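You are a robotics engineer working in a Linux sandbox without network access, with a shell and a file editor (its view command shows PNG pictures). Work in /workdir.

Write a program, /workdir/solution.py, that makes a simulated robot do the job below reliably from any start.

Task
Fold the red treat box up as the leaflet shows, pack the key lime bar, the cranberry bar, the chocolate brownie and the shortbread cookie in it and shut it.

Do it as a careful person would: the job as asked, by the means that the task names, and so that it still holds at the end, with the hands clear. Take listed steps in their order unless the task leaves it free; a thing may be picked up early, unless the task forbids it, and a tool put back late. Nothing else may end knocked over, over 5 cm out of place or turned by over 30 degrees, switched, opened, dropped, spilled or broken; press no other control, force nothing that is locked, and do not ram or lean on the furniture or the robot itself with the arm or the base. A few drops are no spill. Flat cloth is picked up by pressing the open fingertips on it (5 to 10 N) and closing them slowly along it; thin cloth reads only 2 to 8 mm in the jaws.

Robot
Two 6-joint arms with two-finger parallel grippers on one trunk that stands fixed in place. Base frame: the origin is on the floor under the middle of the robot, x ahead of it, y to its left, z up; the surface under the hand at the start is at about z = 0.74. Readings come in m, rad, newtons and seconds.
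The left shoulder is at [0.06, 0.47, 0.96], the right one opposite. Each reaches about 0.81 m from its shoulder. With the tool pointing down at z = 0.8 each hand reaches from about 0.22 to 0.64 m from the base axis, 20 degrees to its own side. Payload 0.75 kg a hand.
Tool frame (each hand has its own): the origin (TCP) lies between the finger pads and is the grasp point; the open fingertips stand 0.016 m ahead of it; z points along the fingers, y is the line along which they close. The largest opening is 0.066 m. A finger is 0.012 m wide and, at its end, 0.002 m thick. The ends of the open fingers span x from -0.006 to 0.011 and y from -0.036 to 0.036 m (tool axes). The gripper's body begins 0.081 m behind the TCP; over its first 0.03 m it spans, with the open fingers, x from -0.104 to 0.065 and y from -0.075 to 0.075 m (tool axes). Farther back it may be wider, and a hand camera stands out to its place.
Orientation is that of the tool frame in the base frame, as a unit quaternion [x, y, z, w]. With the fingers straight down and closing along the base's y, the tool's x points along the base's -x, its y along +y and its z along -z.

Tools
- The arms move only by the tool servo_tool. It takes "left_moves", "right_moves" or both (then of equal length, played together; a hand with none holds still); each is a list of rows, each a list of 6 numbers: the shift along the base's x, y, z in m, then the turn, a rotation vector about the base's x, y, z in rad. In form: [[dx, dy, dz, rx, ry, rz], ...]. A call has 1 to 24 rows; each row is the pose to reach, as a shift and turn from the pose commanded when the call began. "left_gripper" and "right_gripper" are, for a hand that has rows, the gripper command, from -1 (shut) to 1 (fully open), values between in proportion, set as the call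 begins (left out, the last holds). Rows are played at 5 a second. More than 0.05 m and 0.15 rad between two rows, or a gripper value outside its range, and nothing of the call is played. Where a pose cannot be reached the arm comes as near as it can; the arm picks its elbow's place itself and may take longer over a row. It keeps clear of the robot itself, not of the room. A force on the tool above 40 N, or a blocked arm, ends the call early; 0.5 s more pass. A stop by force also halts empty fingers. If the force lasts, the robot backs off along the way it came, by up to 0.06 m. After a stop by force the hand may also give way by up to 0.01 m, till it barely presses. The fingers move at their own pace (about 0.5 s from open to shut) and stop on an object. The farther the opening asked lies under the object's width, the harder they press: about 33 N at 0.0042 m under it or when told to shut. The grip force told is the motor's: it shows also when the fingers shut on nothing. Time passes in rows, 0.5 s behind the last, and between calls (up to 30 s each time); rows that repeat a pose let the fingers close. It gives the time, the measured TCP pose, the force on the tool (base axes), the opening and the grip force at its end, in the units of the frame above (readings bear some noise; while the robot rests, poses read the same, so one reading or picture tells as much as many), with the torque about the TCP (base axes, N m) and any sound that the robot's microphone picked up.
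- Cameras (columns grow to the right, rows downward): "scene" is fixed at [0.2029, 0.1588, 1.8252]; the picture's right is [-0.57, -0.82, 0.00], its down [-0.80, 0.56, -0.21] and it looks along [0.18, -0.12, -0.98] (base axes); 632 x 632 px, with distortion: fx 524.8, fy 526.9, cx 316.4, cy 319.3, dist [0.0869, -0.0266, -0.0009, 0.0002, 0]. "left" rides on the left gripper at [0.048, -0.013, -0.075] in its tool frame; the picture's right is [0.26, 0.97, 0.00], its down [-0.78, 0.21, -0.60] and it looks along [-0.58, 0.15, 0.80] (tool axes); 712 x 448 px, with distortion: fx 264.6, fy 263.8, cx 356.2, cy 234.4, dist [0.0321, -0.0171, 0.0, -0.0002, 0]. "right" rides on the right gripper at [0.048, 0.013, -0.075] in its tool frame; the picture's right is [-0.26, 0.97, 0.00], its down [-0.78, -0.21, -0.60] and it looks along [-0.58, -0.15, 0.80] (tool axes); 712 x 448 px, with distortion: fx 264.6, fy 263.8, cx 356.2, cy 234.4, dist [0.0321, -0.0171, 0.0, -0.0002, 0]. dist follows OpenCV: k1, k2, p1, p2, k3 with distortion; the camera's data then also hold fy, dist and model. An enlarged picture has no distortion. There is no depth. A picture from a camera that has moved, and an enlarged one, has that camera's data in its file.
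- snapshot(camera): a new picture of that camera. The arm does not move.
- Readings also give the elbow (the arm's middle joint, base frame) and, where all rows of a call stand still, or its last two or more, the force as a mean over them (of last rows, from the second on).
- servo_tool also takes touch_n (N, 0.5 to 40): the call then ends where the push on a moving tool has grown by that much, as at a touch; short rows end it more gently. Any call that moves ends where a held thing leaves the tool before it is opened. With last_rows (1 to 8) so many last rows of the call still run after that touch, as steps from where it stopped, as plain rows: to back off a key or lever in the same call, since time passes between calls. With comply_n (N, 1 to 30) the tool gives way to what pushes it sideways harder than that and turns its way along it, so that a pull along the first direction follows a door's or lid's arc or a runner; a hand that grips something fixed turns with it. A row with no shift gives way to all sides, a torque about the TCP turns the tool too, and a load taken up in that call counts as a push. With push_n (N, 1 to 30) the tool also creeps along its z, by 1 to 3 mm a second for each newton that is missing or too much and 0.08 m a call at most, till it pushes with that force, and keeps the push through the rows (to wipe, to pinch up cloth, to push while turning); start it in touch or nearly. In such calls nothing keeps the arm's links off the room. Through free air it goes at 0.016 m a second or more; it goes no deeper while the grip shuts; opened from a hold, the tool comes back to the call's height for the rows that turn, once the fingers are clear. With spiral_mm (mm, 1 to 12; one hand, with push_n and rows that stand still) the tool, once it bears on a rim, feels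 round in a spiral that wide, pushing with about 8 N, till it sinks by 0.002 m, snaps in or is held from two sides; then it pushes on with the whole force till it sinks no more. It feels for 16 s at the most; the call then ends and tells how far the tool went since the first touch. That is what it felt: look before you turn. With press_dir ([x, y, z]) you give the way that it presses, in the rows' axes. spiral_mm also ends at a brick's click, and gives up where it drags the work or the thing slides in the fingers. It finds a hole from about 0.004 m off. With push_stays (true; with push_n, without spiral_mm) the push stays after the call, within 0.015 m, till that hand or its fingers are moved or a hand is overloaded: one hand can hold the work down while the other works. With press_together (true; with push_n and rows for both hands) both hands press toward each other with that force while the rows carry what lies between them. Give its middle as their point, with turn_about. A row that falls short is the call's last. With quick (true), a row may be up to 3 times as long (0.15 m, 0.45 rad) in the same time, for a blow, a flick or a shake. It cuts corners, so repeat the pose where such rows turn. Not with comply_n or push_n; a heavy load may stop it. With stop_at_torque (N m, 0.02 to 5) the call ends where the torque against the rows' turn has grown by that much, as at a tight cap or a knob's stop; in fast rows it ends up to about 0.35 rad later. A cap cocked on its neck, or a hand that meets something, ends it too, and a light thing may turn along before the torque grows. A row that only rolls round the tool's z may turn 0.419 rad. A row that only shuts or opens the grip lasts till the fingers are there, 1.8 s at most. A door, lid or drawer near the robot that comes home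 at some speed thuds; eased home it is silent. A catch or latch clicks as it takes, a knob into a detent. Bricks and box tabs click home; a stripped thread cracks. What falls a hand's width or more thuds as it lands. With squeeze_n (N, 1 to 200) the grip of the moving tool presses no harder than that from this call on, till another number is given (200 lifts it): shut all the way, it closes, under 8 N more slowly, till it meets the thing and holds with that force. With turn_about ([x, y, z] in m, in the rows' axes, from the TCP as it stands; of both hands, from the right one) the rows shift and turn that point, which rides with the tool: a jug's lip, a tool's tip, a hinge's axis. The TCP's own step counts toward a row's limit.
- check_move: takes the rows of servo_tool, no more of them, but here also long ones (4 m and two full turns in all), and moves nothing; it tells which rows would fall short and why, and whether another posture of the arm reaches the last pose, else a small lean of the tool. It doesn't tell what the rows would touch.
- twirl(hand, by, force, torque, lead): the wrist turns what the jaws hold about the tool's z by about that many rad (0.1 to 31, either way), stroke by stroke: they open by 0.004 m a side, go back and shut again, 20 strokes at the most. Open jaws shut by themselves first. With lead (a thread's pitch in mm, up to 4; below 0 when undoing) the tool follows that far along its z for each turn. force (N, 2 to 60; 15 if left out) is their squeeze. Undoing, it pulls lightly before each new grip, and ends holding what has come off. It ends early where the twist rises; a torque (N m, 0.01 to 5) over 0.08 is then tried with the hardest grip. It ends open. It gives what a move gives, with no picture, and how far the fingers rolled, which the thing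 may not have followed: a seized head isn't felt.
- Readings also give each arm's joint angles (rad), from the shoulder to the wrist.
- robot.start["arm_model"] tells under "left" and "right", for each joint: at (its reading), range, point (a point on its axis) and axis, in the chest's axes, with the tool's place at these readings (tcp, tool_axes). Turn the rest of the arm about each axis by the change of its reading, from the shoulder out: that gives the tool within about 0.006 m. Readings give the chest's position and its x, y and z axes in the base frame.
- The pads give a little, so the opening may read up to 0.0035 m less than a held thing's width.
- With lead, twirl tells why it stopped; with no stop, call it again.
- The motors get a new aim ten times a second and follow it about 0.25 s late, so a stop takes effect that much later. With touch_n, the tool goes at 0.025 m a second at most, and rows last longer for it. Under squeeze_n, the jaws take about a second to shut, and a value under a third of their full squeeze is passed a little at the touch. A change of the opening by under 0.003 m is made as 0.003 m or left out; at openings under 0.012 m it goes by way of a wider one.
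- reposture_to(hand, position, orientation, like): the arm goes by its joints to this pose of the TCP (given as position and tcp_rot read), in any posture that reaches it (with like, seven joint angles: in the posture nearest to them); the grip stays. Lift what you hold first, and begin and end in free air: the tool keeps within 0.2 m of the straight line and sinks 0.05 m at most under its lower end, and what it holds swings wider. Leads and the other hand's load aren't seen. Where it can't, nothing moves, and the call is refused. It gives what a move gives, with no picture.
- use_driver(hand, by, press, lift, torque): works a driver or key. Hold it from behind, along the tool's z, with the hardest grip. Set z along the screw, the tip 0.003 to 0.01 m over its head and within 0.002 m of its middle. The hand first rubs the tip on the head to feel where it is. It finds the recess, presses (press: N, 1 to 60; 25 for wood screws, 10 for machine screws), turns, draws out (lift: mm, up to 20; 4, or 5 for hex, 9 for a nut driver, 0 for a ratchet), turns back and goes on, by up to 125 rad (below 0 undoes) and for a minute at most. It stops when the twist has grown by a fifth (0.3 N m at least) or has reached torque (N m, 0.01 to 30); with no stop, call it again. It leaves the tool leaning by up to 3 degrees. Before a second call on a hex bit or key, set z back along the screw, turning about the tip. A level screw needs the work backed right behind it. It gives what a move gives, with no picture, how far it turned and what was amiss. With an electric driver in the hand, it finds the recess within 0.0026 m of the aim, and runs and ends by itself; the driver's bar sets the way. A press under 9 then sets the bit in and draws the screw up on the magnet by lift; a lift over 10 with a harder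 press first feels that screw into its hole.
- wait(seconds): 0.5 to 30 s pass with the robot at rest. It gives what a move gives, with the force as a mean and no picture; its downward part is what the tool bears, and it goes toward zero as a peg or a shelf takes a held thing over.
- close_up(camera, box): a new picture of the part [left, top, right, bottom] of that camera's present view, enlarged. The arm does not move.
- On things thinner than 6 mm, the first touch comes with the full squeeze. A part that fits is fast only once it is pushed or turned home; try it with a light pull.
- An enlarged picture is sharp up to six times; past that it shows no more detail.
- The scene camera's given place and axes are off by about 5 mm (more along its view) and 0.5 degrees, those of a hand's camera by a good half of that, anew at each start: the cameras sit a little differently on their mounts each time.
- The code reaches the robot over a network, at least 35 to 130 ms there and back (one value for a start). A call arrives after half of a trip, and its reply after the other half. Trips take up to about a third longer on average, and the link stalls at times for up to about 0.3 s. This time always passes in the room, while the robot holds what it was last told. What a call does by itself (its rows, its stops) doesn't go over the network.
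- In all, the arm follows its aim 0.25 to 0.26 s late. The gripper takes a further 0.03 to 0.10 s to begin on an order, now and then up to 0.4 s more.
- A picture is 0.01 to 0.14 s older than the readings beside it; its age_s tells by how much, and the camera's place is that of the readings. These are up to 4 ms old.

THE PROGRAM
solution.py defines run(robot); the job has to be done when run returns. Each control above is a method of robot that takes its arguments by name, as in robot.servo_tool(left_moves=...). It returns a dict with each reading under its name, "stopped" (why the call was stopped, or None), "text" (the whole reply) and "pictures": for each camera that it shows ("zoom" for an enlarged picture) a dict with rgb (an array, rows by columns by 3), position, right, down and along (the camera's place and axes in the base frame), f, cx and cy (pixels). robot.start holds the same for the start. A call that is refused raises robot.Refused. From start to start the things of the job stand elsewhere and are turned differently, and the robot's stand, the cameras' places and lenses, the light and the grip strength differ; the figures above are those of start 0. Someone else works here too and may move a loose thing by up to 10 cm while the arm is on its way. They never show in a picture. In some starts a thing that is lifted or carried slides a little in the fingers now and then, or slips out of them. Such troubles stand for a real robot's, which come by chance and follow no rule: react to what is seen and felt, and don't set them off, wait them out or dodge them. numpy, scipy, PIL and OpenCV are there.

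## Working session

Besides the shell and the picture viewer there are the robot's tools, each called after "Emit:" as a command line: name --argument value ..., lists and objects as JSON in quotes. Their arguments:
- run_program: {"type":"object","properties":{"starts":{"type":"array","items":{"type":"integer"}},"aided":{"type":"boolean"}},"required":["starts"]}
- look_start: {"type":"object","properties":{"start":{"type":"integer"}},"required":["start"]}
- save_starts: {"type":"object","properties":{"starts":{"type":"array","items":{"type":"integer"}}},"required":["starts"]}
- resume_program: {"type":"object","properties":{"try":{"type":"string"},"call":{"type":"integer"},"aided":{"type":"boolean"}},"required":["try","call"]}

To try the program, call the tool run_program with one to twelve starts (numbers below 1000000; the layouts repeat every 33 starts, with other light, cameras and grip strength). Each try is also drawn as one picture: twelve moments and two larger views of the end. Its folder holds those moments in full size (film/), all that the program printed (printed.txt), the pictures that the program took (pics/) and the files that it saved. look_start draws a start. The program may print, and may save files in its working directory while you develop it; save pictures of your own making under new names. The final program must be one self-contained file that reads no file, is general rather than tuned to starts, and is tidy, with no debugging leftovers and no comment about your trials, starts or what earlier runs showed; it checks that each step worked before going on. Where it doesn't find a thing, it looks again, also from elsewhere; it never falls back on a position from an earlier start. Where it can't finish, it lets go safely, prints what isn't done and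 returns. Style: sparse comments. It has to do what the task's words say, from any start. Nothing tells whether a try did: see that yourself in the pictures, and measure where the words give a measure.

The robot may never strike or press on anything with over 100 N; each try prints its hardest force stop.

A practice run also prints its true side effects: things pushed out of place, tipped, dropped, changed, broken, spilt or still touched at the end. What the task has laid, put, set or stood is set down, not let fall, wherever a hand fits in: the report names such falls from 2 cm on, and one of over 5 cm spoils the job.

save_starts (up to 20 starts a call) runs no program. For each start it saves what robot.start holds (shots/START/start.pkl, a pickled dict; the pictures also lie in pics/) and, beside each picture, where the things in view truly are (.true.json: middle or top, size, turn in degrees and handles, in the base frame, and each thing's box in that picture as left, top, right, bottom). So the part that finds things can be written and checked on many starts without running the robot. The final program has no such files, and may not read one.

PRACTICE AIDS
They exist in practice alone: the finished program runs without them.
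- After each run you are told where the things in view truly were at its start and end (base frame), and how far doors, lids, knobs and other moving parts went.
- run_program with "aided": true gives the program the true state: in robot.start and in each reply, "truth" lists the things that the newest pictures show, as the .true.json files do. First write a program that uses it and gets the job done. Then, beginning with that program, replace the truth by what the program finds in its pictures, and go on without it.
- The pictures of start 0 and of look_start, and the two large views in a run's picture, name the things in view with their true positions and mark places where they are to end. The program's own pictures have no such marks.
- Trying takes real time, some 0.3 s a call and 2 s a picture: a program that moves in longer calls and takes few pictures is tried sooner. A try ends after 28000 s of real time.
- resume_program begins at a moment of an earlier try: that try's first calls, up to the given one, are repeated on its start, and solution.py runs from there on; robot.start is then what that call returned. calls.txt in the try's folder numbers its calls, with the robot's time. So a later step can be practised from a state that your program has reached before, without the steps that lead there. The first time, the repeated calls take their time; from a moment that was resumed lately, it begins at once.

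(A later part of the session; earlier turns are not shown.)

```bash
cd /workdir && cat lib/b_see.py lib/b_treat.py
```

```text
# ---------------------------------------------------------------- the box and its pictures

TABLE, CARD = 0.74, 0.003
SIDES = {1: "near", -1: "far"}


def panel_table():
    """Name: parent, outward direction and distance of the crease, and outline on the flat blank (mm)."""
    def whole(half):
        return half + [(-x, y) for x, y in half[::-1]]

    panels = {
        "floor": (None, (0, 0), 0, whole([(86.5, -81.5), (86.5, 81.5)])),
        "front": ("floor", (0, -1), 81.5, whole([(86.5, -81.5), (86.5, -129.6)])),
        "top": ("front", (0, -1), 129.6, whole([(83.5, -129.6), (83.1, -136.4)])),
        "inner": ("top", (0, -1), 136.4, whole([(83.1, -136.4), (80.3, -181.3), (65.8, -181.3), (62.4, -184.4),
                                               (32.4, -184.4), (29.3, -181.3)])),
        "back": ("floor", (0, 1), 81.5, whole([(86.1, 81.5), (86.1, 129.5)])),
        "lid": ("back", (0, 1), 129.5, whole([(82.6, 129.5), (82.6, 282.7)])),
        "flap": ("lid", (0, 1), 282.7, whole([(76.6, 282.7), (64.8, 321.3)]))}
    for s, side in SIDES.items():
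        for name, parent, way, crease, outline in (
                ("side", "floor", (s, 0), 86.5, [(86.5, -78.1), (133.7, -78.1), (133.7, 78.1), (86.5, 78.1)]),
                ("front ear", side + " side", (0, -1), 78.1,
                 [(89.5, -78.1), (131.7, -78.1), (131.7, -117.5), (121.6, -137.1), (89.5, -137.1)]),
                ("back ear", side + " side", (0, 1), 78.1,
                 [(89.5, 78.1), (131.9, 78.1), (131.9, 112.3), (121.7, 132.7), (89.5, 132.7)]),
                ("wing", "lid", (s, 0), 81.9, [(82.6, 135.6), (89.5, 137.3), (97, 142), (105.6, 151.3), (113.5, 163.3),
                                               (121.3, 179), (121.3, 259), (82.6, 275.3)])):
            panels[f"{side} {name}"] = (parent, way, crease, [(s * x, y) for x, y in outline])
    return {name: (parent, np.array([*way, 0.0]), crease / 1000, np.array(outline) / 1000)
            for name, (parent, way, crease, outline) in panels.items()}


PANELS = panel_table()
NAMES = list(PANELS)


def label_map():
    labels = np.full((2400, 1200), -1, np.int16)
    for i, (_, _, _, outline) in enumerate(PANELS.values()):
        cv2.fillPoly(labels, [np.round((outline + [0.15, 0.25]) * 4000).astype(np.int32)], i)
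    return labels


def edge_samples():
    """Points on the panels' edges, the edges' directions, and the panels' numbers."""
    rows = []
    for i, (_, _, _, outline) in enumerate(PANELS.values()):
        for a, b in zip(outline, np.roll(outline, 1, 0)):
            length = np.linalg.norm(b - a)
            for part in np.arange(0.003, length - 0.0025, 0.004) / length:
                rows += [[*(a + (b - a) * part), z, *unit(b - a), 0, i] for z in (0, CARD)]
    rows = np.array(rows)
    return rows[:, :3], rows[:, 3:6], rows[:, 6].astype(int)


LABELS = label_map()
EDGE_POINTS, EDGE_WAYS, EDGE_PANELS = edge_samples()


class Box:
    """Place of the floor's middle, its axes (x to the near side, y to the lid) and the creases' angles."""

    def __init__(self, p, R, angles=None):
        self.p, self.R, self.angles = np.array(p, float), R, dict.fromkeys(NAMES, 0.0) | (angles or {})

    @property
    def yaw(self):
        return np.arctan2(self.R[1, 0], self.R[0, 0]) % (2 * np.pi)

    def at(self, x, y, z=0):
        return self.p + self.R @ [x, y, z] / 1000

    def way(self, x, y, z=0):
        return self.R @ np.array([x, y, z], float)

    def local(self, p):
        return (p - self.p) @ self.R * 1000

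    def folded(self, angles):
        return Box(self.p, self.R, self.angles | angles)

    def frames(self):
        """For each panel: its turn and shift from the flat blank, and its crease's axis and a point on it."""
        frames = {"floor": (self.R, self.p, None, None)}
        for name, (parent, way, crease, _) in list(PANELS.items())[1:]:
            R, t = frames[parent][:2]
            axis, pivot = cross(way, UP), way * crease + UP * CARD / 2
            turn = rot(axis * np.radians(self.angles[name]))
            frames[name] = (R @ turn, t + R @ (pivot - turn @ pivot), R @ axis, t + R @ pivot)
        return frames

    def slabs(self):
        """For each panel, the corners of its two faces."""
        return [np.vstack([np.c_[outline, np.full(len(outline), z)] for z in (0, CARD)]) @ R.T + t
                for (R, t, _, _), (_, _, _, outline) in zip(self.frames().values(), PANELS.values())]

    def cloud(self):
        """Points all over the card."""
        labels = LABELS[::20, ::20]
        return np.vstack([(np.argwhere(labels == i)[:, ::-1] * 0.005 - [0.15, 0.25]) @ R[:, :2].T + t
                          for i, (R, t, _, _) in enumerate(self.frames().values())])

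    def hits(self, origin, rays):
        """For each ray, the number of the first panel that it meets (or -1), and how many ray lengths away."""
        first, reach = np.full(len(rays), -1), np.full(len(rays), np.inf)
        for i, (R, t, _, _) in enumerate(self.frames().values()):
            start, ways = (origin - t) @ R, rays @ R
            for z in (0, CARD / 2, CARD):
                s = (z - start[2]) / (ways[:, 2] + 1e-12)
                cell = np.clip(np.round((start[:2] + s[:, None] * ways[:, :2] + [0.15, 0.25]) * 4000), 0, [1199, 2399])
                met = (LABELS[cell[:, 1].astype(int), cell[:, 0].astype(int)] == i) & (s > 0) & (s < reach)
                first[met], reach[met] = i, s[met]
        return first, reach


def redness(rgb):
    """About 0.75 on the red card, and about 0.1 on wood and on all that is grey."""
    logs = np.log(rgb + 6.0)
    return logs[..., 0] - 1.5 * logs[..., 1] + 0.5 * logs[..., 2]


def backdrop(rgb):
    """Where the colour is too warm or too bright to be the robot's."""
    return (np.log((rgb[..., 0] + 6) / (rgb[..., 2] + 6)) > 0.25) | (rgb.mean(-1) > 90)


def card_votes(rgb):
    """1 on the card, -1 beside it, and 0 where the robot may hide it."""
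    return np.where(redness(rgb) > 0.42, 1, -1.0 * backdrop(rgb)).astype(np.float32)


def painted(shape, hulls):
    """A picture that is 1 within the convex hull of each set of pixels."""
    mask = np.zeros(shape, np.uint8)
    for pixels in hulls:
        cv2.fillConvexPoly(mask, cv2.convexHull(np.round(pixels * 16).astype(np.int32)), 1, shift=4)
    return mask.astype(np.float32)


class View:
    """A picture and its camera."""

    def __init__(self, picture):
        self.picture = picture
        self.R = orthonormal(np.column_stack([picture[k] for k in ("right", "down", "along")]))
        self.p = np.array(picture["position"], float)
        self.rgb = cv2.GaussianBlur(picture["rgb"].astype(np.float32), (0, 0), 0.8)
        self.votes = card_votes(self.rgb)

    def project(self, points):
        """Pixels of points; far outside the picture for those behind the camera."""
        local, lens = (np.asarray(points) - self.p) @ self.R, self.picture
        x, y = np.moveaxis(local[..., :2] / np.maximum(local[..., 2:], 1e-4), -1, 0)
        k1, k2, p1, p2 = lens.get("dist", [0] * 4)[:4]
        r2 = np.minimum(x * x + y * y, 2.8 if lens["f"] < 400 else 1.2)
        gain = 1 + k1 * r2 + k2 * r2 * r2
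        x, y = x * gain + 2 * p1 * x * y + p2 * (r2 + 2 * x * x), y * gain + p1 * (r2 + 2 * y * y) + 2 * p2 * x * y
        pixels = np.stack([lens["f"] * x + lens["cx"], lens.get("fy", lens["f"]) * y + lens["cy"]], -1)
        return np.where(local[..., 2:] > 0.01, np.clip(pixels, -9999, 9999), -9999)

    def shows(self, pixels, margin=3):
        return np.all((pixels > margin) & (pixels < np.array(self.rgb.shape[1::-1]) - margin - 1), -1)

    def colours(self, pixels):
        return cv2.remap(self.rgb, *np.moveaxis(pixels.astype(np.float32), -1, 0), cv2.INTER_LINEAR)

    def silhouette(self, box):
        hulls = [self.project(corners) for corners in box.slabs()]
        return painted(self.votes.shape, [pixels for pixels in hulls if abs(pixels).max() < 2000])

    @cached_property
    def seams(self):
        """Thin lines across the red, as the card's cut edges make them."""
        red = np.clip(redness(cv2.GaussianBlur(self.picture["rgb"].astype(np.float32), (0, 0), 0.6)), 0.1, 0.8)
        return np.clip(cv2.morphologyEx(red, cv2.MORPH_BLACKHAT, np.ones((5, 5))) - 0.05, 0, 0.15).astype(np.float32)

    def seam(self, box, name):
        """How clearly the picture shows the upper cut edges of this panel."""
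        R, t = box.frames()[name][:2]
        points = (EDGE_POINTS[EDGE_PANELS == NAMES.index(name)][::2] + UP * CARD / 2) @ R.T + t
        points = points[(points[:, 2] > TABLE + 0.03) & (abs(box.local(points)[:, 0]) < 80)]
        seams = cv2.remap(self.seams, self.project([self.p, *points])[None].astype(np.float32), None, cv2.INTER_LINEAR)
        return seams.sum()

    def outline_misfit(self, box, reach):
        """Points of the box's silhouette with their outward normals, panels, pixels a metre,
        and how many pixels farther out the picture shows the edge (nan where it shows none)."""
        frames = list(box.frames().values())
        R, t = (np.array([f[k] for f in frames])[EDGE_PANELS] for k in (0, 1))
        points, ways = np.einsum("nij,nj->ni", R, EDGE_POINTS) + t, np.einsum("nij,nj->ni", R, EDGE_WAYS)
        keep = self.shows(self.project(points))
        points, ways, panels = points[keep], ways[keep], EDGE_PANELS[keep]
        rays = points - self.p
        normals = np.cross(rays, ways)
        normals /= np.linalg.norm(normals, axis=1)[:, None] + 1e-12
        wide = np.maximum(np.linalg.norm(rays, axis=1)[:, None] * 4 / self.picture["f"], 0.004)
        free = box.hits(self.p, np.vstack([rays + normals * by for by in (0.0005, wide, -0.0005, -wide)]))[0] < 0
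        free = free.reshape(2, 2, -1).all(1)
        keep = free[0] != free[1]
        points, ways, panels, normals = (a[keep] for a in (points, ways, panels, normals * (free[0] * 2 - 1)[:, None]))
        if not len(points):
            return points, normals, panels, np.zeros(0), np.zeros(0)
        pixels = self.project(points)
        across = (self.project(points + ways * 1e-4) - pixels)[:, ::-1] * [-1, 1]
        across /= np.linalg.norm(across, axis=1)[:, None] + 1e-12
        gains = ((self.project(points + normals * 1e-4) - pixels) * across).sum(1) * 1e4
        across, gains = across * np.sign(gains)[:, None], abs(gains)
        steps = np.arange(-reach - 3, reach + 3.1, 0.5)
        line = pixels[:, None] + steps[:, None] * across[:, None]
        colours = self.colours(line)
        red, signal = redness(colours), colours[..., 0] - 1.35 * colours[..., 1]
        valid = (red[:, :-12] > 0.45) & (red[:, 12:] < 0.4) & (backdrop(colours) & self.shows(line))[:, 12:]
        score = np.where(valid, signal[:, 4:-8] - signal[:, 8:-4], 0) * np.exp(-0.5 * (steps[6:-6] / reach) ** 2)
        best, rows = score.argmax(1), np.arange(len(points))
        near = best[:, None] + 6 + np.arange(-4, 5)
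        slopes = np.maximum(signal[rows[:, None], near - 1] - signal[rows[:, None], near + 1], 0) ** 2 + 1e-9
        misfit = (slopes * steps[near]).sum(1) / slopes.sum(1)
        return points, normals, panels, gains, np.where(score[rows, best] > 4, misfit, np.nan)


def robust_step(J, misfit, prior, behind, scale):
    """Least squares that heeds outliers less and less; gives the step, its information and the inliers."""
    step = np.zeros(len(prior))
    for width in scale * np.array([3, 2, 1.4, 1, 1, 1]):
        weights = 1 / (1 + ((misfit - J @ step) / width) ** 2) ** 2 / scale ** 2
        information = J.T @ (J * weights[:, None]) + np.diag(prior ** -2.0)
        step = np.linalg.solve(information, J.T @ (weights * misfit) + behind / prior ** 2)
    return step, information, abs(misfit - J @ step) < 1.5 * scale


def fit_view(view, box, reaches=(36, 28, 20, 12, 6, 4, 3, 3)):
    """Moves the view's camera till the box's outline fits. Gives the fit's information and its inliers."""
    information, inliers = np.zeros((6, 6)), np.zeros(0)
    for reach in reaches:
        points, normals, _, gains, misfit = view.outline_misfit(box, reach)
        found = np.isfinite(misfit)
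        J = -np.hstack([normals, np.cross(points - view.p, normals)])[found] * gains[found, None]
        step, information, inliers = robust_step(J, misfit[found], np.repeat([0.004, 0.03], 3), 0, max(0.6, reach / 5))
        view.p, view.R = view.p + step[:3], rot(step[3:]) @ view.R
    return information, int(inliers.sum())


def top_view(view, z, xs, ys):
    """The picture as seen from straight above on the plane z, and where that is within the picture."""
    pixels = view.project(np.stack(np.broadcast_arrays(xs[:, None], ys[None, :], z), -1))
    return view.colours(pixels), view.shows(pixels)


def find_box(views, box, turns):
    """The box shifted over the table, and turned by one of these angles, so that it best covers the red in the views.
    Also gives the share of it that was seen."""
    cell, span = 0.005, 100
    xs, ys = np.arange(-0.3, 1.2, cell), np.arange(-0.8, 0.9, cell)
    votes = [card_votes(colours) * seen for colours, seen in (top_view(view, TABLE + CARD, xs, ys) for view in views)]
    best = (-np.inf, None)
    for turn in np.radians(turns):
        probe, scores, area = Box(box.p, rot(UP * turn) @ box.R, box.angles), 0, 0
        for view, vote in zip(views, votes):
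            shadows = [view.p + (corners - view.p) * (view.p[2] - TABLE - CARD) / (view.p[2] - corners[:, 2:])
                       for corners in probe.slabs()]
            shape = painted((2 * span + 1,) * 2, [(shadow - box.p)[:, 1::-1] / cell + span for shadow in shadows])
            rim = cv2.dilate(shape, np.ones((7, 7))) - shape
            scores += cv2.matchTemplate(vote, shape, cv2.TM_CCORR) - cv2.matchTemplate(np.maximum(vote, 0), rim, cv2.TM_CCORR)
            area += shape.sum()
        i, j = np.unravel_index(scores.argmax(), scores.shape)
        if scores[i, j] / area > best[0]:
            best = (scores[i, j] / area, Box([xs[i + span], ys[j + span], TABLE], probe.R, box.angles))
    return best[1], best[0]


def mismatch(views, box):
    """The share of the box's silhouette in which the views show something else."""
    masks = [view.silhouette(box) > 0 for view in views]
    return sum((view.votes[mask] < 0).sum() for view, mask in zip(views, masks)) / (1 + sum(map(np.sum, masks)))


def gauge(views, box, name, low, high):
    """The angle of this crease that fits the views best; the present one where they cannot tell."""
    def fit(angle):
        trial = box.folded({name: angle})
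        return sum((view.silhouette(trial) * view.votes).sum() for view in views) - abs(angle - box.angles[name]) * 0.6

    return max(range(low, high + 1, 3), key=fit)


def gauge_ear(views, box, name):
    """The angle at which the views best show a folded ear's cut edges, and how clearly they do."""
    side = PANELS[name][0]
    clarity, angle = max((sum(view.seam(box.folded({name: angle, side: box.angles[side] - lean}), name) for view in views), angle)
                         for angle in range(56, 130, 2) for lean in (0, 2, 4, 6))
    return angle, clarity


def fit_box(views, box, creases=(), shift=0.01, turn=0.08, bend=15, reaches=(16, 10, 6, 4, 3, 3)):
    """The box moved on the table, and with these creases bent, so that its outline fits the views.
    Also gives the spread of x, y, yaw and the angles, and the number of inliers."""
    prior, moved = np.array([shift, shift, turn] + [bend] * len(creases), float), np.zeros(3 + len(creases))
    for reach in reaches:
        frames, rows, misfits = box.frames(), [], []
        for view in views:
            points, normals, panels, gains, misfit = view.outline_misfit(box, reach)
            columns = [normals[:, 0], normals[:, 1], np.cross(points - box.p, normals)[:, 2]]
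            for name in creases:
                axis, pivot = frames[name][2:]
                columns.append(np.cross(points - pivot, normals) @ axis * np.radians(carried(name)[panels]))
            found = np.isfinite(misfit)
            rows.append((np.array(columns) * gains).T[found])
            misfits.append(misfit[found])
        step, information, inliers = robust_step(np.vstack(rows), np.concatenate(misfits), prior, -moved,
                                                 max(1.0, reach / 4))
        moved += step
        box = Box(box.p + [*step[:2], 0], rot(UP * step[2]) @ box.R,
                  box.angles | {name: box.angles[name] + by for name, by in zip(creases, step[3:])})
    return box, np.sqrt(np.diag(np.linalg.inv(information))), int(inliers.sum())


def carried(crease):
    """For each panel, 1 if it moves with this crease."""
    def hangs_on(name):
        return name is not None and (name == crease or hangs_on(PANELS[name][0]))

    return np.array([float(hangs_on(name)) for name in NAMES])


# ---------------------------------------------------------------- the treats in pictures

# Colours against the wood's, as the logarithms of red over green, blue over green, and green.
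SHADES = {"wood": (0, 0, 0), "card": (0.52, 0.33, -0.46), "grey": (-0.32, 0.44, -0.3), "jam": (0.28, -0.66, 0.04),
          "key lime bar": (-0.37, -0.21, 0.6), "cranberry bar": (0.52, 0.53, -0.68),
          "chocolate brownie": (-0.05, 0.28, -0.6), "shortbread cookie": (-0.13, 0, 0.39)}
# Length, width, the depth of the coloured layer, and the place in the box (mm).
TREATS = {"key lime bar": (66, 40, 8, (-38, -28)), "cranberry bar": (66, 40, 8, (38, -28)),
          "chocolate brownie": (48, 48, 18, (-34, 37)), "shortbread cookie": (50, 50, 12, (33, 39))}
TALL = 0.018


class Treat:
    """Place of the middle of a treat's foot, and the heading of its length (rad)."""

    def __init__(self, name, p, yaw=0.0):
        self.name, self.p, self.yaw = name, np.array(p, float), yaw
        self.length, self.width, self.layer = np.array(TREATS[name][:3]) / 1000
        self.round = "cookie" in name

    def outline(self, margin=0.0):
        if self.round:
            around = np.arange(0, 360, 15)
            return self.p[:2] + np.c_[cos(around), sin(around)] * (self.width / 2 + margin)
        corners = np.array([[1, 1], [-1, 1], [-1, -1], [1, -1]]) * (np.array([self.length, self.width]) / 2 + margin)
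        return self.p[:2] + corners @ rot(UP * self.yaw)[:2, :2].T


def log_colours(rgb):
    logs = np.log(rgb + 6.0)
    return np.stack([logs[..., 0] - logs[..., 1], logs[..., 2] - logs[..., 1], logs[..., 1]], -1)


def wood_colour(view):
    colours, seen = top_view(view, TABLE, np.arange(0.3, 0.7, 0.005), np.arange(-0.42, 0.5, 0.005))
    logs = log_colours(colours[seen])
    wooden = (abs(logs[:, 0] - 0.28) < 0.15) & (abs(logs[:, 1] + 0.42) < 0.2)
    return np.median(logs[wooden], 0) if wooden.sum() > 50 else np.array([0.29, -0.4, 4.5])


def shares(colours, wood):
    """For each of the shades, how likely each pixel is to be of it."""
    logs = log_colours(colours) - wood
    fits = {name: np.exp(-0.5 * (((logs - shade) / [0.07, 0.11, 1.5 if name == "grey" else 0.33]) ** 2).sum(-1))
            for name, shade in SHADES.items()}
    total = sum(fits.values()) + 0.004
    return {name: (fit / total).astype(np.float32) for name, fit in fits.items()}


def stencil(outline, cell, span):
    """The convex hull of these points around (0, 0) as a picture."""
    mask = np.zeros((2 * span + 1,) * 2, np.uint8)
    hull = cv2.convexHull(np.round((outline[:, ::-1] / cell + span) * 16).astype(np.int32))
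    return cv2.fillConvexPoly(mask, hull, 255, cv2.LINE_AA, 4).astype(np.float32) / 255


def match_treat(view, name, box, low, high, z, cell, yaws):
    """The best match for the treat with its middle between these corners, and its score (up to 1)."""
    span = int(0.065 / cell)
    xs, ys = (np.arange(a / cell - span, b / cell + span) * cell for a, b in zip(low, high))
    colours, seen = top_view(view, z + TALL, xs, ys)
    share, probe = shares(colours, wood_colour(view)), Treat(name, np.zeros(3))
    # Red away from the box is not card.
    pixels = view.project(np.stack(np.broadcast_arrays(xs[:, None], ys[None, :], z + TALL), -1)).astype(np.float32)
    stray = share["card"] * (cv2.remap(cv2.dilate(view.silhouette(box), np.ones((7, 7))), pixels, None, cv2.INTER_NEAREST) == 0)
    share["card"], share["cranberry bar"] = share["card"] - stray, share["cranberry bar"] + stray
    blue = np.log(colours[..., 2] + 6)
    icing = cv2.morphologyEx(blue, cv2.MORPH_TOPHAT, np.ones((int(0.006 / cell) * 2 + 1,) * 2)) > 0.22
    topping = (share["jam"] if probe.round else icing.astype(np.float32)) * seen
    body, ground = share[name] * seen, (share["wood"] + share["card"]) * seen
    votes = np.maximum(body, topping * 0.6) - ground * (1 - topping)
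    middle = (np.array(low) + high) / 2
    smear = (view.p[:2] - middle) / (view.p[2] - z) * probe.layer * (cell < 0.002)
    best = (-np.inf, None)
    for probe.yaw in [0.0] if probe.round else yaws:
        core, inside, outside = (stencil(np.vstack([probe.outline(margin), probe.outline(margin) + smear * (margin >= 0)]),
                                         cell, span) for margin in (-0.016 if probe.round else -0.009, 0, 0.014))
        rim = outside - inside
        sums = [cv2.matchTemplate(image, shape / shape.sum(), cv2.TM_CCORR) for image, shape in (
            (votes, inside), (body, rim), (body, inside), (ground, rim), (topping, core))]
        scores = sums[0] - sums[1] * rim.sum() / inside.sum() + sums[4] * 0.3 * probe.round
        if cell > 0.002:
            scores *= np.minimum(sums[2] * 2.5, 1) * np.minimum(sums[3] * 2, 1) * np.minimum(0.55 + sums[4] * 3, 1)
        i, j = np.unravel_index(scores.argmax(), scores.shape)
        if scores[i, j] > best[0]:
            best = (scores[i, j], Treat(name, [xs[i + span], ys[j + span], z], probe.yaw))
    return best[1], best[0]


def find_treat(view, name, box, near=None, reach=0.14, z=TABLE):
    """The treat in this view, within reach of a place or anywhere on the table, and how sure that is (0 to 1)."""
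    low, high = ((0.22, -0.52), (0.86, 0.62)) if near is None else (near[:2] - reach, near[:2] + reach)
    treat, score = match_treat(view, name, box, low, high, z, 0.003, np.radians(np.arange(0, 180, 15)))
    yaws = treat.yaw + np.radians(np.arange(-24, 25, 3))
    return match_treat(view, name, box, treat.p[:2] - 0.016, treat.p[:2] + 0.016, z, 0.001, yaws)[0], score
```

```bash
cd /workdir && cat lib/c_bench.py lib/f_job.py
```

```text
# ---------------------------------------------------------------- looking and basic moves

PLACE = Box([0.415, 0.085, TABLE], rot(UP * np.pi))
OTHER = {"left": "right", "right": "left"}
INWARD = {"left": 1, "right": -1}
MAP_X, MAP_Y = np.arange(0.2, 0.9, 0.005), np.arange(-0.6, 0.7, 0.005)


def leaning(arm, p, tilt, aside=0, roll=0):
    """Tool axes at p, tilted away from the shoulder and to the left, then rolled (degrees)."""
    out = unit((p - arm.shoulder) * [1, 1, 0])
    left = cross(UP, out)
    z = unit(out * np.tan(np.radians(tilt)) + left * np.tan(np.radians(aside)) - UP)
    return rot(-z * np.radians(roll)) @ frame(z, left)


def touching(p, axes, force=(0, 0, 0)):
    """The pose at which the lower corner of slanted fingertips is as high as p."""
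    return Pose(p + UP * 0.0045 * abs(axes[2, 0]), axes, force)


class Bench:
    """Both arms, their cameras, and what is known of the box and the treats."""

    def __init__(self, robot):
        self.body = Body(robot)
        self.box, self.treats, self.views = PLACE, {}, []
        self.table = np.zeros((len(MAP_X), len(MAP_Y)), np.uint8)

    def view(self, camera, part=None):
        """A new picture, with a hand's camera where it truly is."""
        view = View(self.body.look(camera, part))
        if camera in HANDS:
            arm = self.body[camera]
            view.p, view.R = arm.camera(arm.read)
        return view

    def chart(self, view):
        """Adds to the map of where the table is open from above."""
        colours, seen = top_view(view, TABLE, MAP_X, MAP_Y)
        wood = seen & (shares(colours, wood_colour(view))["wood"] > 0.5)
        self.table |= cv2.morphologyEx(wood.astype(np.uint8), cv2.MORPH_OPEN, np.ones((5, 5)))
        things = [corners[:, :2] for corners in self.box.slabs()] + [treat.outline(0.012) for treat in self.treats.values()]
        self.table |= painted(self.table.shape, [(xy - [MAP_X[0], MAP_Y[0]])[:, ::-1] / 0.005 for xy in things]) > 0

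    def margins(self, points):
        """How far within the open table these places are; negative beyond it."""
        table = cv2.morphologyEx(self.table, cv2.MORPH_CLOSE, np.ones((7, 7)))
        depth = cv2.distanceTransform(table, cv2.DIST_L2, 3) - cv2.distanceTransform(1 - table, cv2.DIST_L2, 3)
        cells = np.clip(np.round((points[..., :2] - [MAP_X[0], MAP_Y[0]]) / 0.005), 0, np.array(table.shape) - 1).astype(int)
        return depth[cells[..., 0], cells[..., 1]] * 0.005

    def rest(self, *hands):
        """Parks the hands beyond the box's ends, from where their cameras see all of it between the open fingers."""
        for hand in hands:
            arm = self.body[hand]
            q = arm.solve(Pose(PLACE.at(0, 315 * -INWARD[hand] + 130 * (hand == "right"), 210),
                               frame(-UP, PLACE.way(-INWARD[hand], 0))))
            if abs(q - arm.read).max() > 0.04:
                self.body.travel(hand, q)
            self.body.open(hand, 0.066)

    def stand_back(self):
        """Lets go of the box and brings both hands to rest."""
        for hand in HANDS:
            arm = self.body[hand]
            for _ in range(3):
                try:
                    if arm.actual().p[2] < TABLE + 0.06:
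                        if 0.004 < arm.opening < 0.03:
                            self.body.open(hand, 0.04)
                        self.lift(hand)
                    self.rest(hand)
                    break
                except Trouble as trouble:
                    print(f"the {hand} hand is held up: {trouble}")

    def attempt(self, what, action, done, tries=4):
        """Repeats an action till it is seen to have worked."""
        for count in range(tries):
            try:
                action(count)
            except Trouble as trouble:
                print(f"{what}: {trouble}")
            self.stand_back()
            if done():
                return
        raise Trouble(f"could not {what}")

    def survey(self):
        """Finds the flat box with the scene camera, before and after the arms have moved."""
        views = []
        for _ in range(2):
            whole = self.view("scene")
            corners = whole.project([[x, y, TABLE] for x in (0.2, 0.68) for y in (-0.32, 0.42)])
            part = np.clip([corners.min(0), corners.max(0)], 0, np.array(whole.rgb.shape[1::-1]) - 1).ravel()
            views += [whole, self.view("scene", part)]
            self.rest(*HANDS[::-1])
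        self.box, share = find_box(views[::2], PLACE, range(-90, 90, 3))
        if share < 0.3:
            self.box, share = find_box([self.view(hand) for hand in HANDS], PLACE, range(-90, 90, 3))
            if share < 0.3:
                raise Trouble("the flat box was not found")
        self.box = fit_box(views[1::2], self.box, reaches=(16, 10, 6, 4, 3, 3))[0]
        for view in views[::2]:
            self.chart(view)

    def calibrate(self, hand):
        """Finds the arm's errors from pictures of the flat box. Tells whether they agree."""
        arm, sightings, misfits, turn = self.body[hand], [], np.zeros(0), INWARD[hand]
        postures = [arm.aim]
        for along, height, tilt, aside, roll in (
                (60, 0.2, 0, 0, 0), (60, 0.12, 25, 20, -40), (20, 0.16, 15, -25, -85), (40, 0.1, 35, 0, -15),
                (0, 0.13, 20, 25, 45), (30, 0.17, 10, 0, 90), (60, 0.1, 0, -20, 30), (0, 0.2, 30, 0, 140),
                (-30, 0.09, 30, 0, 0)):
            target = self.box.at(0, 40 - turn * along)
            for extra in range(0, 30, 5):
                R = leaning(arm, target, tilt + extra, turn * aside, turn * roll)
                sight = R @ unit([-0.2, 0, 1])
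                q = arm.solve(Pose(np.minimum(target + sight * height / sight[2], [0.46, 1, 2]), R))
                if q is not None and abs(q[4]) > 0.25:
                    postures.insert(-1, q)
                    break
        self.body.open(hand, 0.066)
        for q in postures:
            self.body.travel(hand, q)
            view = self.view(hand)
            information, count = fit_view(view, self.box, (36, 28, 20, 12, 6, 4, 3, 3)[min(len(sightings), 2):])
            if count > 60:
                sightings.append((arm.read, view.p, view.R, np.linalg.inv(information)))
                misfits = arm.calibrate(sightings)
        return (misfits < 4).sum() >= 7

    def locate(self):
        """Finds the box anew in both hands' pictures."""
        self.views = [self.view(hand) for hand in HANDS]
        self.refit()
        if mismatch(self.views, self.box) > 0.06:
            self.box = find_box(self.views, self.box, range(-48, 49, 4))[0]
            self.refit()

    def refit(self):
        """Fits the box's place to the last pictures, and the angles of those creases that they show well."""
        bent = [name for name in NAMES if self.box.angles[name]]
        box, spread, _ = fit_box(self.views, self.box, bent, bend=8, reaches=(12, 8, 5, 3, 3))
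        shown = {name: box.angles[name] for name, doubt in zip(bent, spread[3:])
                 if doubt < 1 and name.endswith(("side", "back"))}
        self.box = Box(box.p, box.R, self.box.angles | shown)

    def stands(self, name, angle, slack, low=0):
        """Whether the last pictures show this crease within slack of the angle, or past it."""
        self.box.angles[name] = angle
        seen = gauge(self.views, self.box, name, low, angle + 15)
        if seen < angle - slack:
            self.box.angles[name] = seen
        self.refit()
        return seen >= angle - slack

    def tool(self, lean_x, lean_y, camera):
        """Tool axes with the fingers slanted along the box's x and y (degrees), the hand camera on that side."""
        fingers = self.box.way(*np.tan(np.radians([lean_x, lean_y])), -1)
        return frame(fingers, cross(fingers, self.box.way(*camera)))

    def approach(self, hand, pose, opening, height=0.05):
        """Brings the hand over the pose, with its fingers this far apart."""
        q = self.body[hand].solve(pose.shifted(UP * height))
        if q is None:
            raise Trouble(f"the {hand} hand cannot reach {np.round(pose.p, 3)}")
        self.body.open(hand, opening)
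        self.body.travel(hand, q)

    def press(self, force, **poses):
        self.body.move(**{hand: [pose.shifted(UP * 0.008), (pose, 0.004), pose.pressing(-UP * force)]
                          for hand, pose in poses.items()})

    def lift(self, *hands, height=0.07):
        """Eases off where the hands are, and raises them."""
        spots = {hand: Pose(self.body[hand].actual().p, self.body[hand].goal().R) for hand in hands}
        try:
            self.body.move(**{hand: [here, (here.shifted(UP * 0.008), 0.004), here.shifted(UP * height)]
                              for hand, here in spots.items()})
        except Slip:
            self.body.move(**{hand: [here.shifted(UP * height)] for hand, here in spots.items()})


# ---------------------------------------------------------------- the job

class Job(Folding, Packing):
    """The steps of the job, each repeated till it is seen or felt to have worked."""

    def get_ready(self):
        for _ in range(3):
            self.survey()
            if all(self.calibrate(hand) for hand in HANDS):
                break
        else:
            raise Trouble("the arms could not be calibrated")
        # From here on, places are reckoned from the arms rather than from the scene camera.
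        common = (self.body["left"].shift + self.body["right"].shift) * [0.5, 0.5, 0]
        for arm in self.body.arms.values():
            arm.shift = arm.shift - common
        self.box.p -= common
        self.stand_back()
        self.locate()
        self.search(list(TREATS))
        self.make_room()

    def make_room(self):
        """Moves the treats out of the way, and the box to where both hands can work on it."""
        def in_the_way(name):
            room = self.room()
            return name not in self.treats or any(depth_in(room, point) > 0 for point in self.treats[name].outline())

        def placed(shift, turn):
            return np.linalg.norm(self.box.p - PLACE.p) < shift and abs(self.box.yaw - PLACE.yaw) < turn

        for name in TREATS:
            if in_the_way(name) and not self.inside(name):
                self.attempt(f"move the {name} aside", lambda _: self.park(name, self.room()),
                             lambda: not in_the_way(name), 5)
        if not placed(0.012, 0.05):
            self.attempt("slide the box into place", lambda _: self.drag_box(),
                         lambda: self.locate() or placed(0.015, 0.07))

    def step(self, what, action, done, tries=4):
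        """A step on the box, which is brought back first if it has been shifted far."""
        def act(count):
            if count or np.linalg.norm(self.box.p - PLACE.p) > 0.025 or abs(self.box.yaw - PLACE.yaw) > 0.12:
                self.make_room()
            action(count)

        self.attempt(what, act, lambda: self.locate() or done(), tries)

    def prise_up(self, name, hand, along, axes, span, tilt, width=None):
        def action(count):
            held = self.prise(hand, Crease(self.box, name, along, width), self.tool(*axes), span, tilt, (15, 17, 13)[count % 3])
            self.box.angles[name] = PRISED * held

        self.box.angles[name] = 0
        self.step(f"prise up the {name}", action, lambda: self.box.angles[name], 5)

    def fold_flaps(self, *names):
        def prise(name, flap):
            self.prise_up(name, flap.hand, flap.prise_at, (*flap.prise_lean, flap.camera), flap.span, 24)

        def fold(name, flap):
            if self.box.angles[name] < PRISED / 2:
                prise(name, flap)
            self.pin(OTHER[flap.hand], flap.pin_at)
            self.overfold(flap.hand, Crease(self.box, name, flap.fold_at), self.tool(*flap.fold_lean, flap.camera), flap.over)
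            self.box.angles |= {name: flap.stays} | {ear: -20 for ear in NAMES if PANELS[ear][0] == name}

        for name in names:
            prise(name, FLAPS[name])
        for name in names:
            self.step(f"fold the {name} up", lambda _: fold(name, FLAPS[name]),
                      lambda: self.stands(name, FLAPS[name].stays, 20))

    def fold_sides(self):
        self.fold_flaps("far side", "near side")

    def ear_angle(self, name):
        """An ear that is folded in shows only by its cut edges."""
        angle, clarity = gauge_ear(self.views, self.box, name)
        self.box.angles[name] = angle if clarity > 0.9 else gauge(self.views, self.box.folded({name: 0}), name, -60, 30) or 1
        return self.box.angles[name]

    def fold_ears(self):
        for hand, end, pin_at, over, least in (("left", -1, 50, 143, 70), ("right", 1, -108, 158, 85)):
            ears = {f"{SIDES[side]} {'front' if end < 0 else 'back'} ear": side for side in (-1, 1)}

            def action(count):
                self.pin(OTHER[hand], pin_at)
                for name, side in ears.items():
                    if self.box.angles[name] < least:
                        self.fold_ear(hand, side, end, self.box.angles[name], over + count * 2)
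                        self.box.angles[name] = over * 0.6

            for name in ears:
                self.ear_angle(name)
            self.step("fold the ears in", action, lambda: min([self.ear_angle(name) for name in ears]) >= least)

    def fold_front(self):
        def stand_up(count):
            if count or not self.box.angles["inner"]:
                self.prise_up("inner", "left", 0, (8, 0, (1, 0)), 0.048, 30, 0.0449)
            self.pin("right", 62, 42)
            self.square_sides()
            self.raise_front()
            self.box.angles |= {"front": 45, "top": 44, "inner": 26}

        def lock(_):
            self.pin("right", 62, 42)
            self.roll_front()
            self.seat_tabs()
            if self.body.clicks:
                self.box.angles |= {name: 90 for name in NAMES if "front" in name} | {"top": 82, "inner": 98}

        self.step("stand the front wall up", stand_up, lambda: self.stands("front", 45, 22))
        self.body.clicks = 0
        self.step("lock the front wall's tabs", lock, lambda: self.body.clicks and self.stands("front", 90, 15))

    def fold_lid(self):
        self.fold_flaps("far wing", "near wing")
        self.fold_flaps("flap")

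    def fold_back(self):
        def action(_):
            self.pin_front(18)
            if self.box.angles["back"] < 20:
                self.lift_lid()
                self.box.angles["back"] = 28
            self.raise_back()
            self.box.angles["back"] = 48

        self.step("stand the back wall up", action, lambda: self.stands("back", 48, 9))

    def pack(self):
        for name in TREATS:
            self.attempt(f"pack the {name}", lambda _: self.stow(name), lambda: self.locate() or self.inside(name), 7)

    def shut(self):
        def action(_):
            self.swing_lid()
            self.tuck_flap()
            self.box.angles |= {"back": 90, "lid": 90, "flap": 90}

        self.step("shut the lid", action, lambda: self.stands("lid", 90, 7))


def run(robot):
    job = Job(robot)
    steps = [("make ready", job.get_ready), ("fold the sides", job.fold_sides), ("fold the ears", job.fold_ears),
             ("fold the front wall", job.fold_front), ("fold the lid's wings and flap", job.fold_lid),
             ("fold the back wall", job.fold_back), ("pack the treats", job.pack), ("shut the box", job.shut)]
    for i, (_, step) in enumerate(steps):
        try:
            step()
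        except Trouble as trouble:
            job.stand_back()
            print(f"Stopped: {trouble}. Not done: {', '.join(what for what, _ in steps[i:])}.")
            return
    print("The box is folded, packed and shut.")
```

```bash
cd /workdir && cat lib/d_fold.py
```

```text
# ---------------------------------------------------------------- folding

# How a flap is folded: by which hand and with its camera on which side; where along the crease (mm) and with what
# slant it is prised and laid over; where the other hand pins the box; the angle to go to, and the one that stays.
Flap = namedtuple("Flap", "hand camera prise_at prise_lean span fold_at fold_lean pin_at over stays")
FLAPS = {"far side": Flap("left", (0, -1), -64, (0, 8), 0.059, -30, (15, 35), 50, 150, 90),
         "near side": Flap("left", (0, -1), -10, (0, 8), 0.059, -25, (-15, 42), 50, 153, 90),
         "far wing": Flap("right", (0, 1), 235, (0, -12), 0.057, 240, (15, -30), 152, 160, 90),
         "near wing": Flap("right", (0, 1), 235, (0, -8), 0.057, 240, (-15, -42), 152, 160, 90),
         "flap": Flap("right", (1, 0), 0, (0, 0), 0.057, 0, (0, -25), 145, 116, 66)}
PRISED = 11


class Crease:
    """A crease of a panel that lies on the table, at one place along it."""

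    def __init__(self, box, name, along, width=None):
        _, way, distance, outline = PANELS[name]
        self.name, self.out, self.width = name, box.R @ way, width or (outline @ way[:2]).max() - distance
        self.torque = 1.4 * np.ptp(outline @ abs(cross(way, UP))[:2])
        self.origin = box.p + self.out * distance + box.R @ abs(cross(way, UP)) * along / 1000 + UP * CARD

    def at(self, out, up):
        return self.origin + self.out * out + UP * up

    def turn(self, degrees):
        return rot(cross(self.out, UP) * np.radians(degrees))


def bulge(axes, outward, way, rise):
    """How far the finger on the outward side stands out that way from its tip, up to this height over it."""
    back, sense = np.linspace(0, 0.05, 26)[:, None], np.sign(axes[:, 1] @ outward)
    corners = np.vstack([([x, y * sense, 0] + back * [wider, thicker * sense, -1]) @ axes.T
                         for x, wider in ((-0.0045, -0.39), (0.0045, 0.21)) for y, thicker in ((0, 0.07), (0.002, 0.41))])
    return (corners[corners[:, 2] < rise] @ way).max()


def on_inner_wall(front, top, inner, down):
    """Box y and z (mm) of the inner wall's face, this far down from its crease, and the way into that face."""
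    a, b, c = np.cumsum([front, top, inner])
    return (np.array([-81.5 - 48.1 * cos(a) - 6.8 * cos(b) - down * cos(c) - 2 * sin(c),
                      1.5 + 48.1 * sin(a) + 6.8 * sin(b) + down * sin(c) - 2 * cos(c)]), np.array([sin(c), cos(c)]))


class Folding(Bench):
    """The moves that fold the box. Creases spring back, so each is bent well past the angle that is to stay."""

    def drag_box(self):
        """Slides the box to its place under both hands' fingertips."""
        box = self.box
        spots = {"left": touching(box.at(0, -25 if box.angles["front"] else -105, 2),
                                  self.tool(-15, 25 if box.angles["front"] else 15, (0, -1))),
                 "right": touching(box.at(0, 150, 2), self.tool(-15, -25, (0, 1)))}
        if box.angles["back"]:
            del spots["right"]
        for hand, pose in spots.items():
            self.approach(hand, pose, 0, 0.07)
        self.press(9, **spots)
        turn, rows = rotvec(PLACE.R @ box.R.T), {}
        count = 2 + int((np.linalg.norm(PLACE.p - box.p) + 0.15 * np.linalg.norm(turn)) / 0.007)
        for hand, pose in spots.items():
            points = [box.p + (PLACE.p - box.p) * part + rot(turn * part) @ (pose.p - box.p)
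                      for part in np.linspace(0, 1, count + 1)]
            rows[hand] = [Pose(b, pose.R, unit(b - a + UP * 1e-5) * 3.5 - UP * 9) for a, b in zip(points, points[1:])]
        self.body.move(**rows)
        self.box = PLACE.folded(box.angles)
        self.lift(*spots)

    def pin(self, hand, y, lean=40):
        """Pins the box to the table with shut fingers."""
        pose = touching(self.box.at(0, y, 1.5), self.tool(0, INWARD[hand] * lean, (0, -INWARD[hand])))
        self.approach(hand, pose, 0, 0.07)
        self.press(22, **{hand: pose})

    def pin_front(self, force):
        pose = Pose(self.box.at(0, -75, 52), self.tool(0, 45, (1, 0)))
        self.approach("left", pose, 0)
        self.press(force, left=pose)
        return pose

    def prise(self, hand, crease, axes, span, tilt, squeeze):
        """Gives a flat flap a first set: one fingertip pins the card behind the crease, the other squeezes the
        flap's edge, and the hand tilts about the first. Tells whether the edge came along."""
        arm = self.body[hand]

        def astride(inner, degrees, opening, force=(0, 0, 0)):
            turn = crease.turn(degrees)
            return Pose(inner + turn @ crease.out * opening / 2, turn @ axes, force)

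        start = astride(crease.at(crease.width - span, -0.0005), -2.5, span + 0.007)
        self.approach(hand, start, span + 0.007)
        self.press(21, **{hand: start})
        self.body.grip(hand, span - 0.014, 12, 4)
        inner = arm.actual().p - crease.out * arm.opening / 2
        inner[2] = TABLE + 0.002
        force = -crease.out * 3 - UP * 22
        self.body.move(**{hand: [(astride(inner, a, arm.opening - 0.002, force), 0.006) for a in (-1, 0.5, 2)]})
        # The joints' friction takes a part of the weight, and only a firmly pinned card bears a firm squeeze.
        force -= UP * np.clip(29 - arm.felt[2], 0, 12)
        self.body.move(**{hand: [arm.goal().pressing(force)]})
        self.body.grip(hand, span - 0.018, squeeze, 3)
        opening = arm.opening
        self.body.move(**{hand: [(astride(inner, a, opening - 0.002, force), 0.006) for a in np.linspace(2, tilt, 4)[1:]]})
        self.body.wait(2)
        held = arm.opening > span - 0.016
        self.body.move(**{hand: [(astride(inner, a, opening - 0.001, -UP * 18), 0.008) for a in (tilt, tilt * 0.7, tilt * 0.4)]})
        self.body.open(hand, span + 0.007)
        self.lift(hand)
        return held

    def hook(self, hand, crease, axes, gap):
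        """Sets one open finger under a raised flap's edge. Gives the hand's pose for each angle of the flap."""
        upright = np.degrees(np.arctan2(-axes[2, 2], -axes[:, 2] @ crease.out))
        outer = axes[:, 1] * np.sign(axes[:, 1] @ crease.out) * 0.033

        def pose(angle, pull=0, squeeze=0, depth=0.009):
            radial, onward = crease.turn(angle) @ crease.out, crease.turn(angle) @ UP
            edge = crease.at(0, -CARD / 2) + radial * crease.width - onward * CARD / 2
            tip = edge - crease.turn(max(angle, upright)) @ crease.out * depth
            return touching(tip - outer, axes, onward * pull - radial * squeeze)

        start = pose(gap).shifted(crease.out * 0.011)
        self.approach(hand, start, 0.066, 0.07)
        self.body.move(**{hand: [start.shifted(UP * 0.015), (start, 0.005), (pose(gap, 0, 3), 0.004)]})
        return pose

    def overfold(self, hand, crease, axes, angle):
        """Lays a prised flap over to this angle, keeps it there till the crease has set, and lets it back."""
        arm, pose = self.body[hand], self.hook(hand, crease, axes, PRISED)
        force = pull = crease.torque / (crease.width - 0.005)
        self.body.move(**{hand: [(pose(a, pull * min(a / 40, 1), np.interp(a, [40, 80], [4, 0])), 0.008)
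                                 for a in np.linspace(18, angle - 6, 18)]})
        while force < 19:
            lag = (pose(angle).p - arm.actual().p) @ crease.turn(angle) @ UP + 0.0015
            if lag < 0.001:
                break
            force += min(lag * 700, 4)
            self.body.move(**{hand: [pose(angle - 3, force)]})
        self.body.wait(7)
        self.body.move(**{hand: [(pose(a, pull * max(a - 95, 0) / 70), 0.012)
                                 for a in np.linspace(angle, angle / 2, 8)[1:]]})
        self.lift(hand)

    def fold_ear(self, hand, side, end, now, angle):
        """Comes down astride an ear and sweeps it in, pushing low down so that its side wall stays upright."""
        axes, opening = self.tool(0, -end * 40, (0, end)), 0.044
        outward = self.box.way(side, 0)

        def spot(degrees):
            return self.box.at(side * (87 - 42 * sin(degrees)), end * (78 + 42 * cos(degrees)), 14)

        def pose(degrees, push=0):
            onward = self.box.way(-side * cos(degrees), -end * sin(degrees))
            tip = spot(degrees) - onward * (bulge(axes, outward, onward, 0.031) + CARD / 2)
            return Pose(tip - outward * opening / 2, axes, onward * push)

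        starts = (Pose(spot(a), axes) for a in np.arange(now - 5, 25, 6))
        start = next((s for s in starts if self.body[hand].solve(s.shifted(outward * 0.003)) is not None), pose(30))
        self.approach(hand, start, opening, 0.07)
        sweep = np.linspace(min(now, 40), angle, 2 + int((angle - min(now, 40)) / 12))
        self.body.move(**{hand: [start.shifted(UP * 0.035), (start, 0.01), *[(pose(a, 1.5), 0.009) for a in sweep]]})
        self.body.wait(6)
        self.body.move(**{hand: [(pose(a), 0.012) for a in np.linspace(angle, 55, 8)[1:]]})
        self.lift(hand)

    def square_sides(self):
        """Nudges each side wall in till its ears rest on the floor; raised ears would prop the front wall's top."""
        def pose(side, x, push=0):
            return Pose(self.box.at(side * (x - 22), -15, 38), self.tool(0, 35, (0, -1)), self.box.way(-side * push, 0))

        for side in SIDES:
            self.approach("left", pose(side, 113), 0.044, 0.04)
            self.body.move(left=[pose(side, 113), (pose(side, 88, 4), 0.005)])
            self.body.wait(2)
            self.body.move(left=[(pose(side, 108), 0.007), pose(side, 108).shifted(UP * 0.04)])

    def astride_front(self, spot, finger, lean, opening=66, force=(0, 0)):
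        """The left hand's pose with its outer (-1) or its inner (1) fingertip at this box y and z."""
        y, z = np.array(spot) - finger * opening / 2 * np.array([cos(lean), sin(lean)])
        return Pose(self.box.at(0, y, z), self.tool(0, lean, (1, 0)), self.box.way(0, *force))

    def raise_front(self):
        """Stands the front wall up against the ears, and creases its top strip down over them."""
        def pushing(front, top, inner, down, push):
            spot, into = on_inner_wall(front, top, inner, down)
            return self.astride_front(spot, -1, 30, force=into * push), 0.008

        pose = self.hook("left", Crease(self.box, "front", 0, 0.0998), self.tool(0, 30, (1, 0)), 5)
        self.body.move(left=[(pose(a, np.interp(a, [0, 20, 90], [0, 2.5, 3]), np.interp(a, [20, 50], [2, 0]),
                                   np.interp(a, [10, 40], [0.009, 0.014])), 0.012) for a in np.linspace(9, 90, 17)])
        self.body.move(left=[pushing(91, top, 3, down, push) for top, down, push in ((15, 26, 6), (35, 20, 9), (55, 18, 10))])
        self.body.move(left=[pushing(91, top, inner, 19, 11) for top, inner in ((75, 4), (95, 6), (97, 18))])
        self.body.wait(5)
        self.body.move(left=[pushing(front, top, 5, 24, 0) for front, top in ((88, 80), (75, 65), (55, 52), (45, 45))])
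        self.lift("left", height=0.04)

    def roll_front(self):
        """One finger rolls the inner wall down over the ears while the other backs the front wall, till they pinch."""
        def pushing(front, top, inner, down, push):
            spot, into = on_inner_wall(front, top, inner, down)
            return self.astride_front(spot, 1, 5, force=into * push), 0.008

        start = pushing(42, 50, 5, 28, 0)[0]
        self.approach("left", start, 0.066, 0.04)
        self.body.move(left=[start, *[pushing(*step) for step in (
            (65, 62, 5, 30, 2), (85, 70, 8, 32, 4), (91, 90, 10, 34, 6), (91, 94, 25, 37, 6), (91, 94, 38, 39, 6))]])
        for inner in (38, 50, 62):
            spot, into = on_inner_wall(90, 94, inner, 39)
            opening = spot[0] + 83
            rows = self.body.trace("left", [(self.astride_front(spot, 1, 5, opening, (0, into[1] * 5)), 0.006)])
            self.body.play({"left": rows}, {"left": opening / 1000}, slips=True)
        rows = self.body.trace("left", [(self.astride_front((-83, 13), -1, 5, 9), 0.002)])
        self.body.play({"left": rows}, {"left": 0}, slips=True, squeeze_n=200)
        self.body.wait(2)

    def seat_tabs(self):
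        """Rocks the pinching hand, so that its inner finger draws the inner wall down till the tabs click."""
        for lean in (0, -5, -10, -14, 0, 12, 20, 10, 0, -6, -12, -17, 5, 22, 5, -8, -18):
            rows = self.body.trace("left", [(self.astride_front((-83, 13), -1, lean, 9, (0, -4)), 0.002)])
            self.body.play({"left": rows}, slips=True)
            if self.body.clicks >= 2 and lean < -10:
                break
        self.body.move(left=[self.body["left"].goal().pressing((0, 0, 0))])
        self.body.open("left", 0.066)
        self.lift("left", height=0.09)

    def lift_lid(self):
        """Takes the lid by a wing and lifts it, so that the back wall's crease sets."""
        def pose(degrees, pull=0):
            spot = self.box.at(76, 81.5 + 135 * cos(degrees) - 22 * sin(degrees), 135 * sin(degrees) + 22 * cos(degrees))
            return Pose(spot, self.tool(-5, np.interp(degrees, [0, 60], [-18, -2]), (0, -1)),
                        self.box.way(0, -sin(degrees), cos(degrees)) * pull)

        self.approach("right", pose(0), 0.03, 0.06)
        self.body.move(right=[(pose(0), 0.012)])
        self.body.grip("right", 0, 10)
        self.body.move(right=[(pose(a, 2), 0.012) for a in np.linspace(5, 58, 11)])
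        self.body.wait(3)
        self.body.move(right=[(pose(a), 0.015) for a in np.linspace(52, 32, 5)])
        self.body.open("right", 0.03)
        self.lift("right", height=0.09)
        self.rest("right")

    def behind_lid(self, back, lid, push=0, forward=0):
        """The pose of the right fingertips on the lid's outside."""
        both, out = back + lid, np.interp(back, [60, 85], [135, 100])
        spot = self.box.at(0, 81.5 + 48 * cos(back) + out * cos(both) + 2 * sin(both),
                           1.5 + 48 * sin(back) + out * sin(both) - 2 * cos(both))
        into, axes = self.box.way(0, -sin(both), cos(both)), self.tool(0, -52, (0, 1))
        return Pose(spot - into * 0.0045 * abs(axes[:, 0] @ into), axes, into * push + self.box.way(0, -forward))

    def push_back_up(self, angle):
        """Pushes the back wall up to this angle from behind the lid."""
        now = min(self.box.angles["back"], 50)
        start = self.behind_lid(now - 10, 0)
        self.approach("right", start.shifted(self.box.way(0, 0.05)), 0, 0.06)
        self.body.move(right=[start.shifted(self.box.way(0, 0.05)), start,
                              *[(self.behind_lid(a, 5, 1.5), 0.018) for a in np.linspace(now - 3, angle, 11)]])

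    def raise_back(self):
        self.push_back_up(93)
        self.body.wait(5)
        self.body.move(right=[*[(self.behind_lid(a, 0), 0.025) for a in np.linspace(85, 40, 6)],
                              self.behind_lid(40, 0).shifted(self.box.way(0, 0.06))])

    def on_flap(self, gape, flap, push=0, close=0, lean=None):
        """The left hand's pose astride the lid's front corner, one fingertip on the flap and one on the lid, with
        the lid this far from shut; push is toward the hinge."""
        along, shut = np.array([cos(gape), -sin(gape)]), np.array([-sin(gape), -cos(gape)])
        spot = [81, 49.5] - along * (153.2 + 19 * cos(flap) + 2 * sin(flap)) + shut * (19 * sin(flap) - 2 * cos(flap))
        return self.astride_front(spot, -1, lean or 55 - gape, 25, along * push + shut * close)

    def swing_lid(self):
        """Brings the lid forward, while the other hand pins the front wall."""
        pin = self.pin_front(14)
        self.push_back_up(91)
        self.body.move(right=[(self.behind_lid(91, a, 2.5, 1), 0.014) for a in (18, 30, 42, 54)])
        self.body.move(left=[pin, pin.shifted(self.box.way(0, -0.04, 0.035))])

    def tuck_flap(self):
        """One hand backs the box while the other bends the flap in and lowers it behind the front wall."""
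        first = self.on_flap(37, 65, lean=45)
        self.body.move({"left": 0.025}, left=[
            first.shifted(self.box.way(0, -0.045, 0.025)), first.shifted(self.box.way(0, -0.006, 0.012)),
            (first, 0.005), (self.on_flap(33, 70, 1, 1.2, 45), 0.005)])
        stop = Pose(self.box.at(0, 84.5, 41), self.body["right"].goal().R)
        self.body.move(right=[self.behind_lid(88, 35), stop.shifted(self.box.way(0, 0.023, 0.05)),
                              stop.shifted(self.box.way(0, 0.015)), (stop.shifted(self.box.way(0, 0.003)), 0.004)])
        self.body.move(left=[(self.on_flap(32, 70, 1, 1.2), 0.005)])
        steps = np.repeat([(31, 80, 4), (28, 92, 6), (24, 102, 8), (20, 106, 8), (16, 106, 8), (13, 106, 8),
                           (10, 106, 8), (10, 106, 8), (10, 100, 4), (10, 96, 0), (10, 90, 0)], 2, 0)
        self.body.move(left=[(self.on_flap(gape, flap, push, 0.8), 0.1) for gape, flap, push in steps],
                       right=[(stop.pressing(self.box.way(0, -push * cos(gape))), 0.1) for gape, _, push in steps])
        self.body.move(left=[(self.astride_front((-57, 74), 1, lean, 25, (0, -1.5)), 0.008) for lean in (40, 0)])
        self.press_lid()
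        self.body.move(right=[stop.shifted(self.box.way(0, 0.03, 0.01))])
        self.lift("left")
        self.body.move(right=[stop.shifted(self.box.way(0, 0.08, 0.08))])

    def press_lid(self):
        """Presses the lid flush: one fingertip is on it, and the other lands on the front wall."""
        for force in (3, 6, 9, 13):
            self.body.move(left=[(self.astride_front((-77, 51), -1, 0, 25, (0, -force)), 0.005)])
            if self.box.local(self.body["left"].actual().p)[2] < 52.5:
                break
        self.body.wait(5)
```

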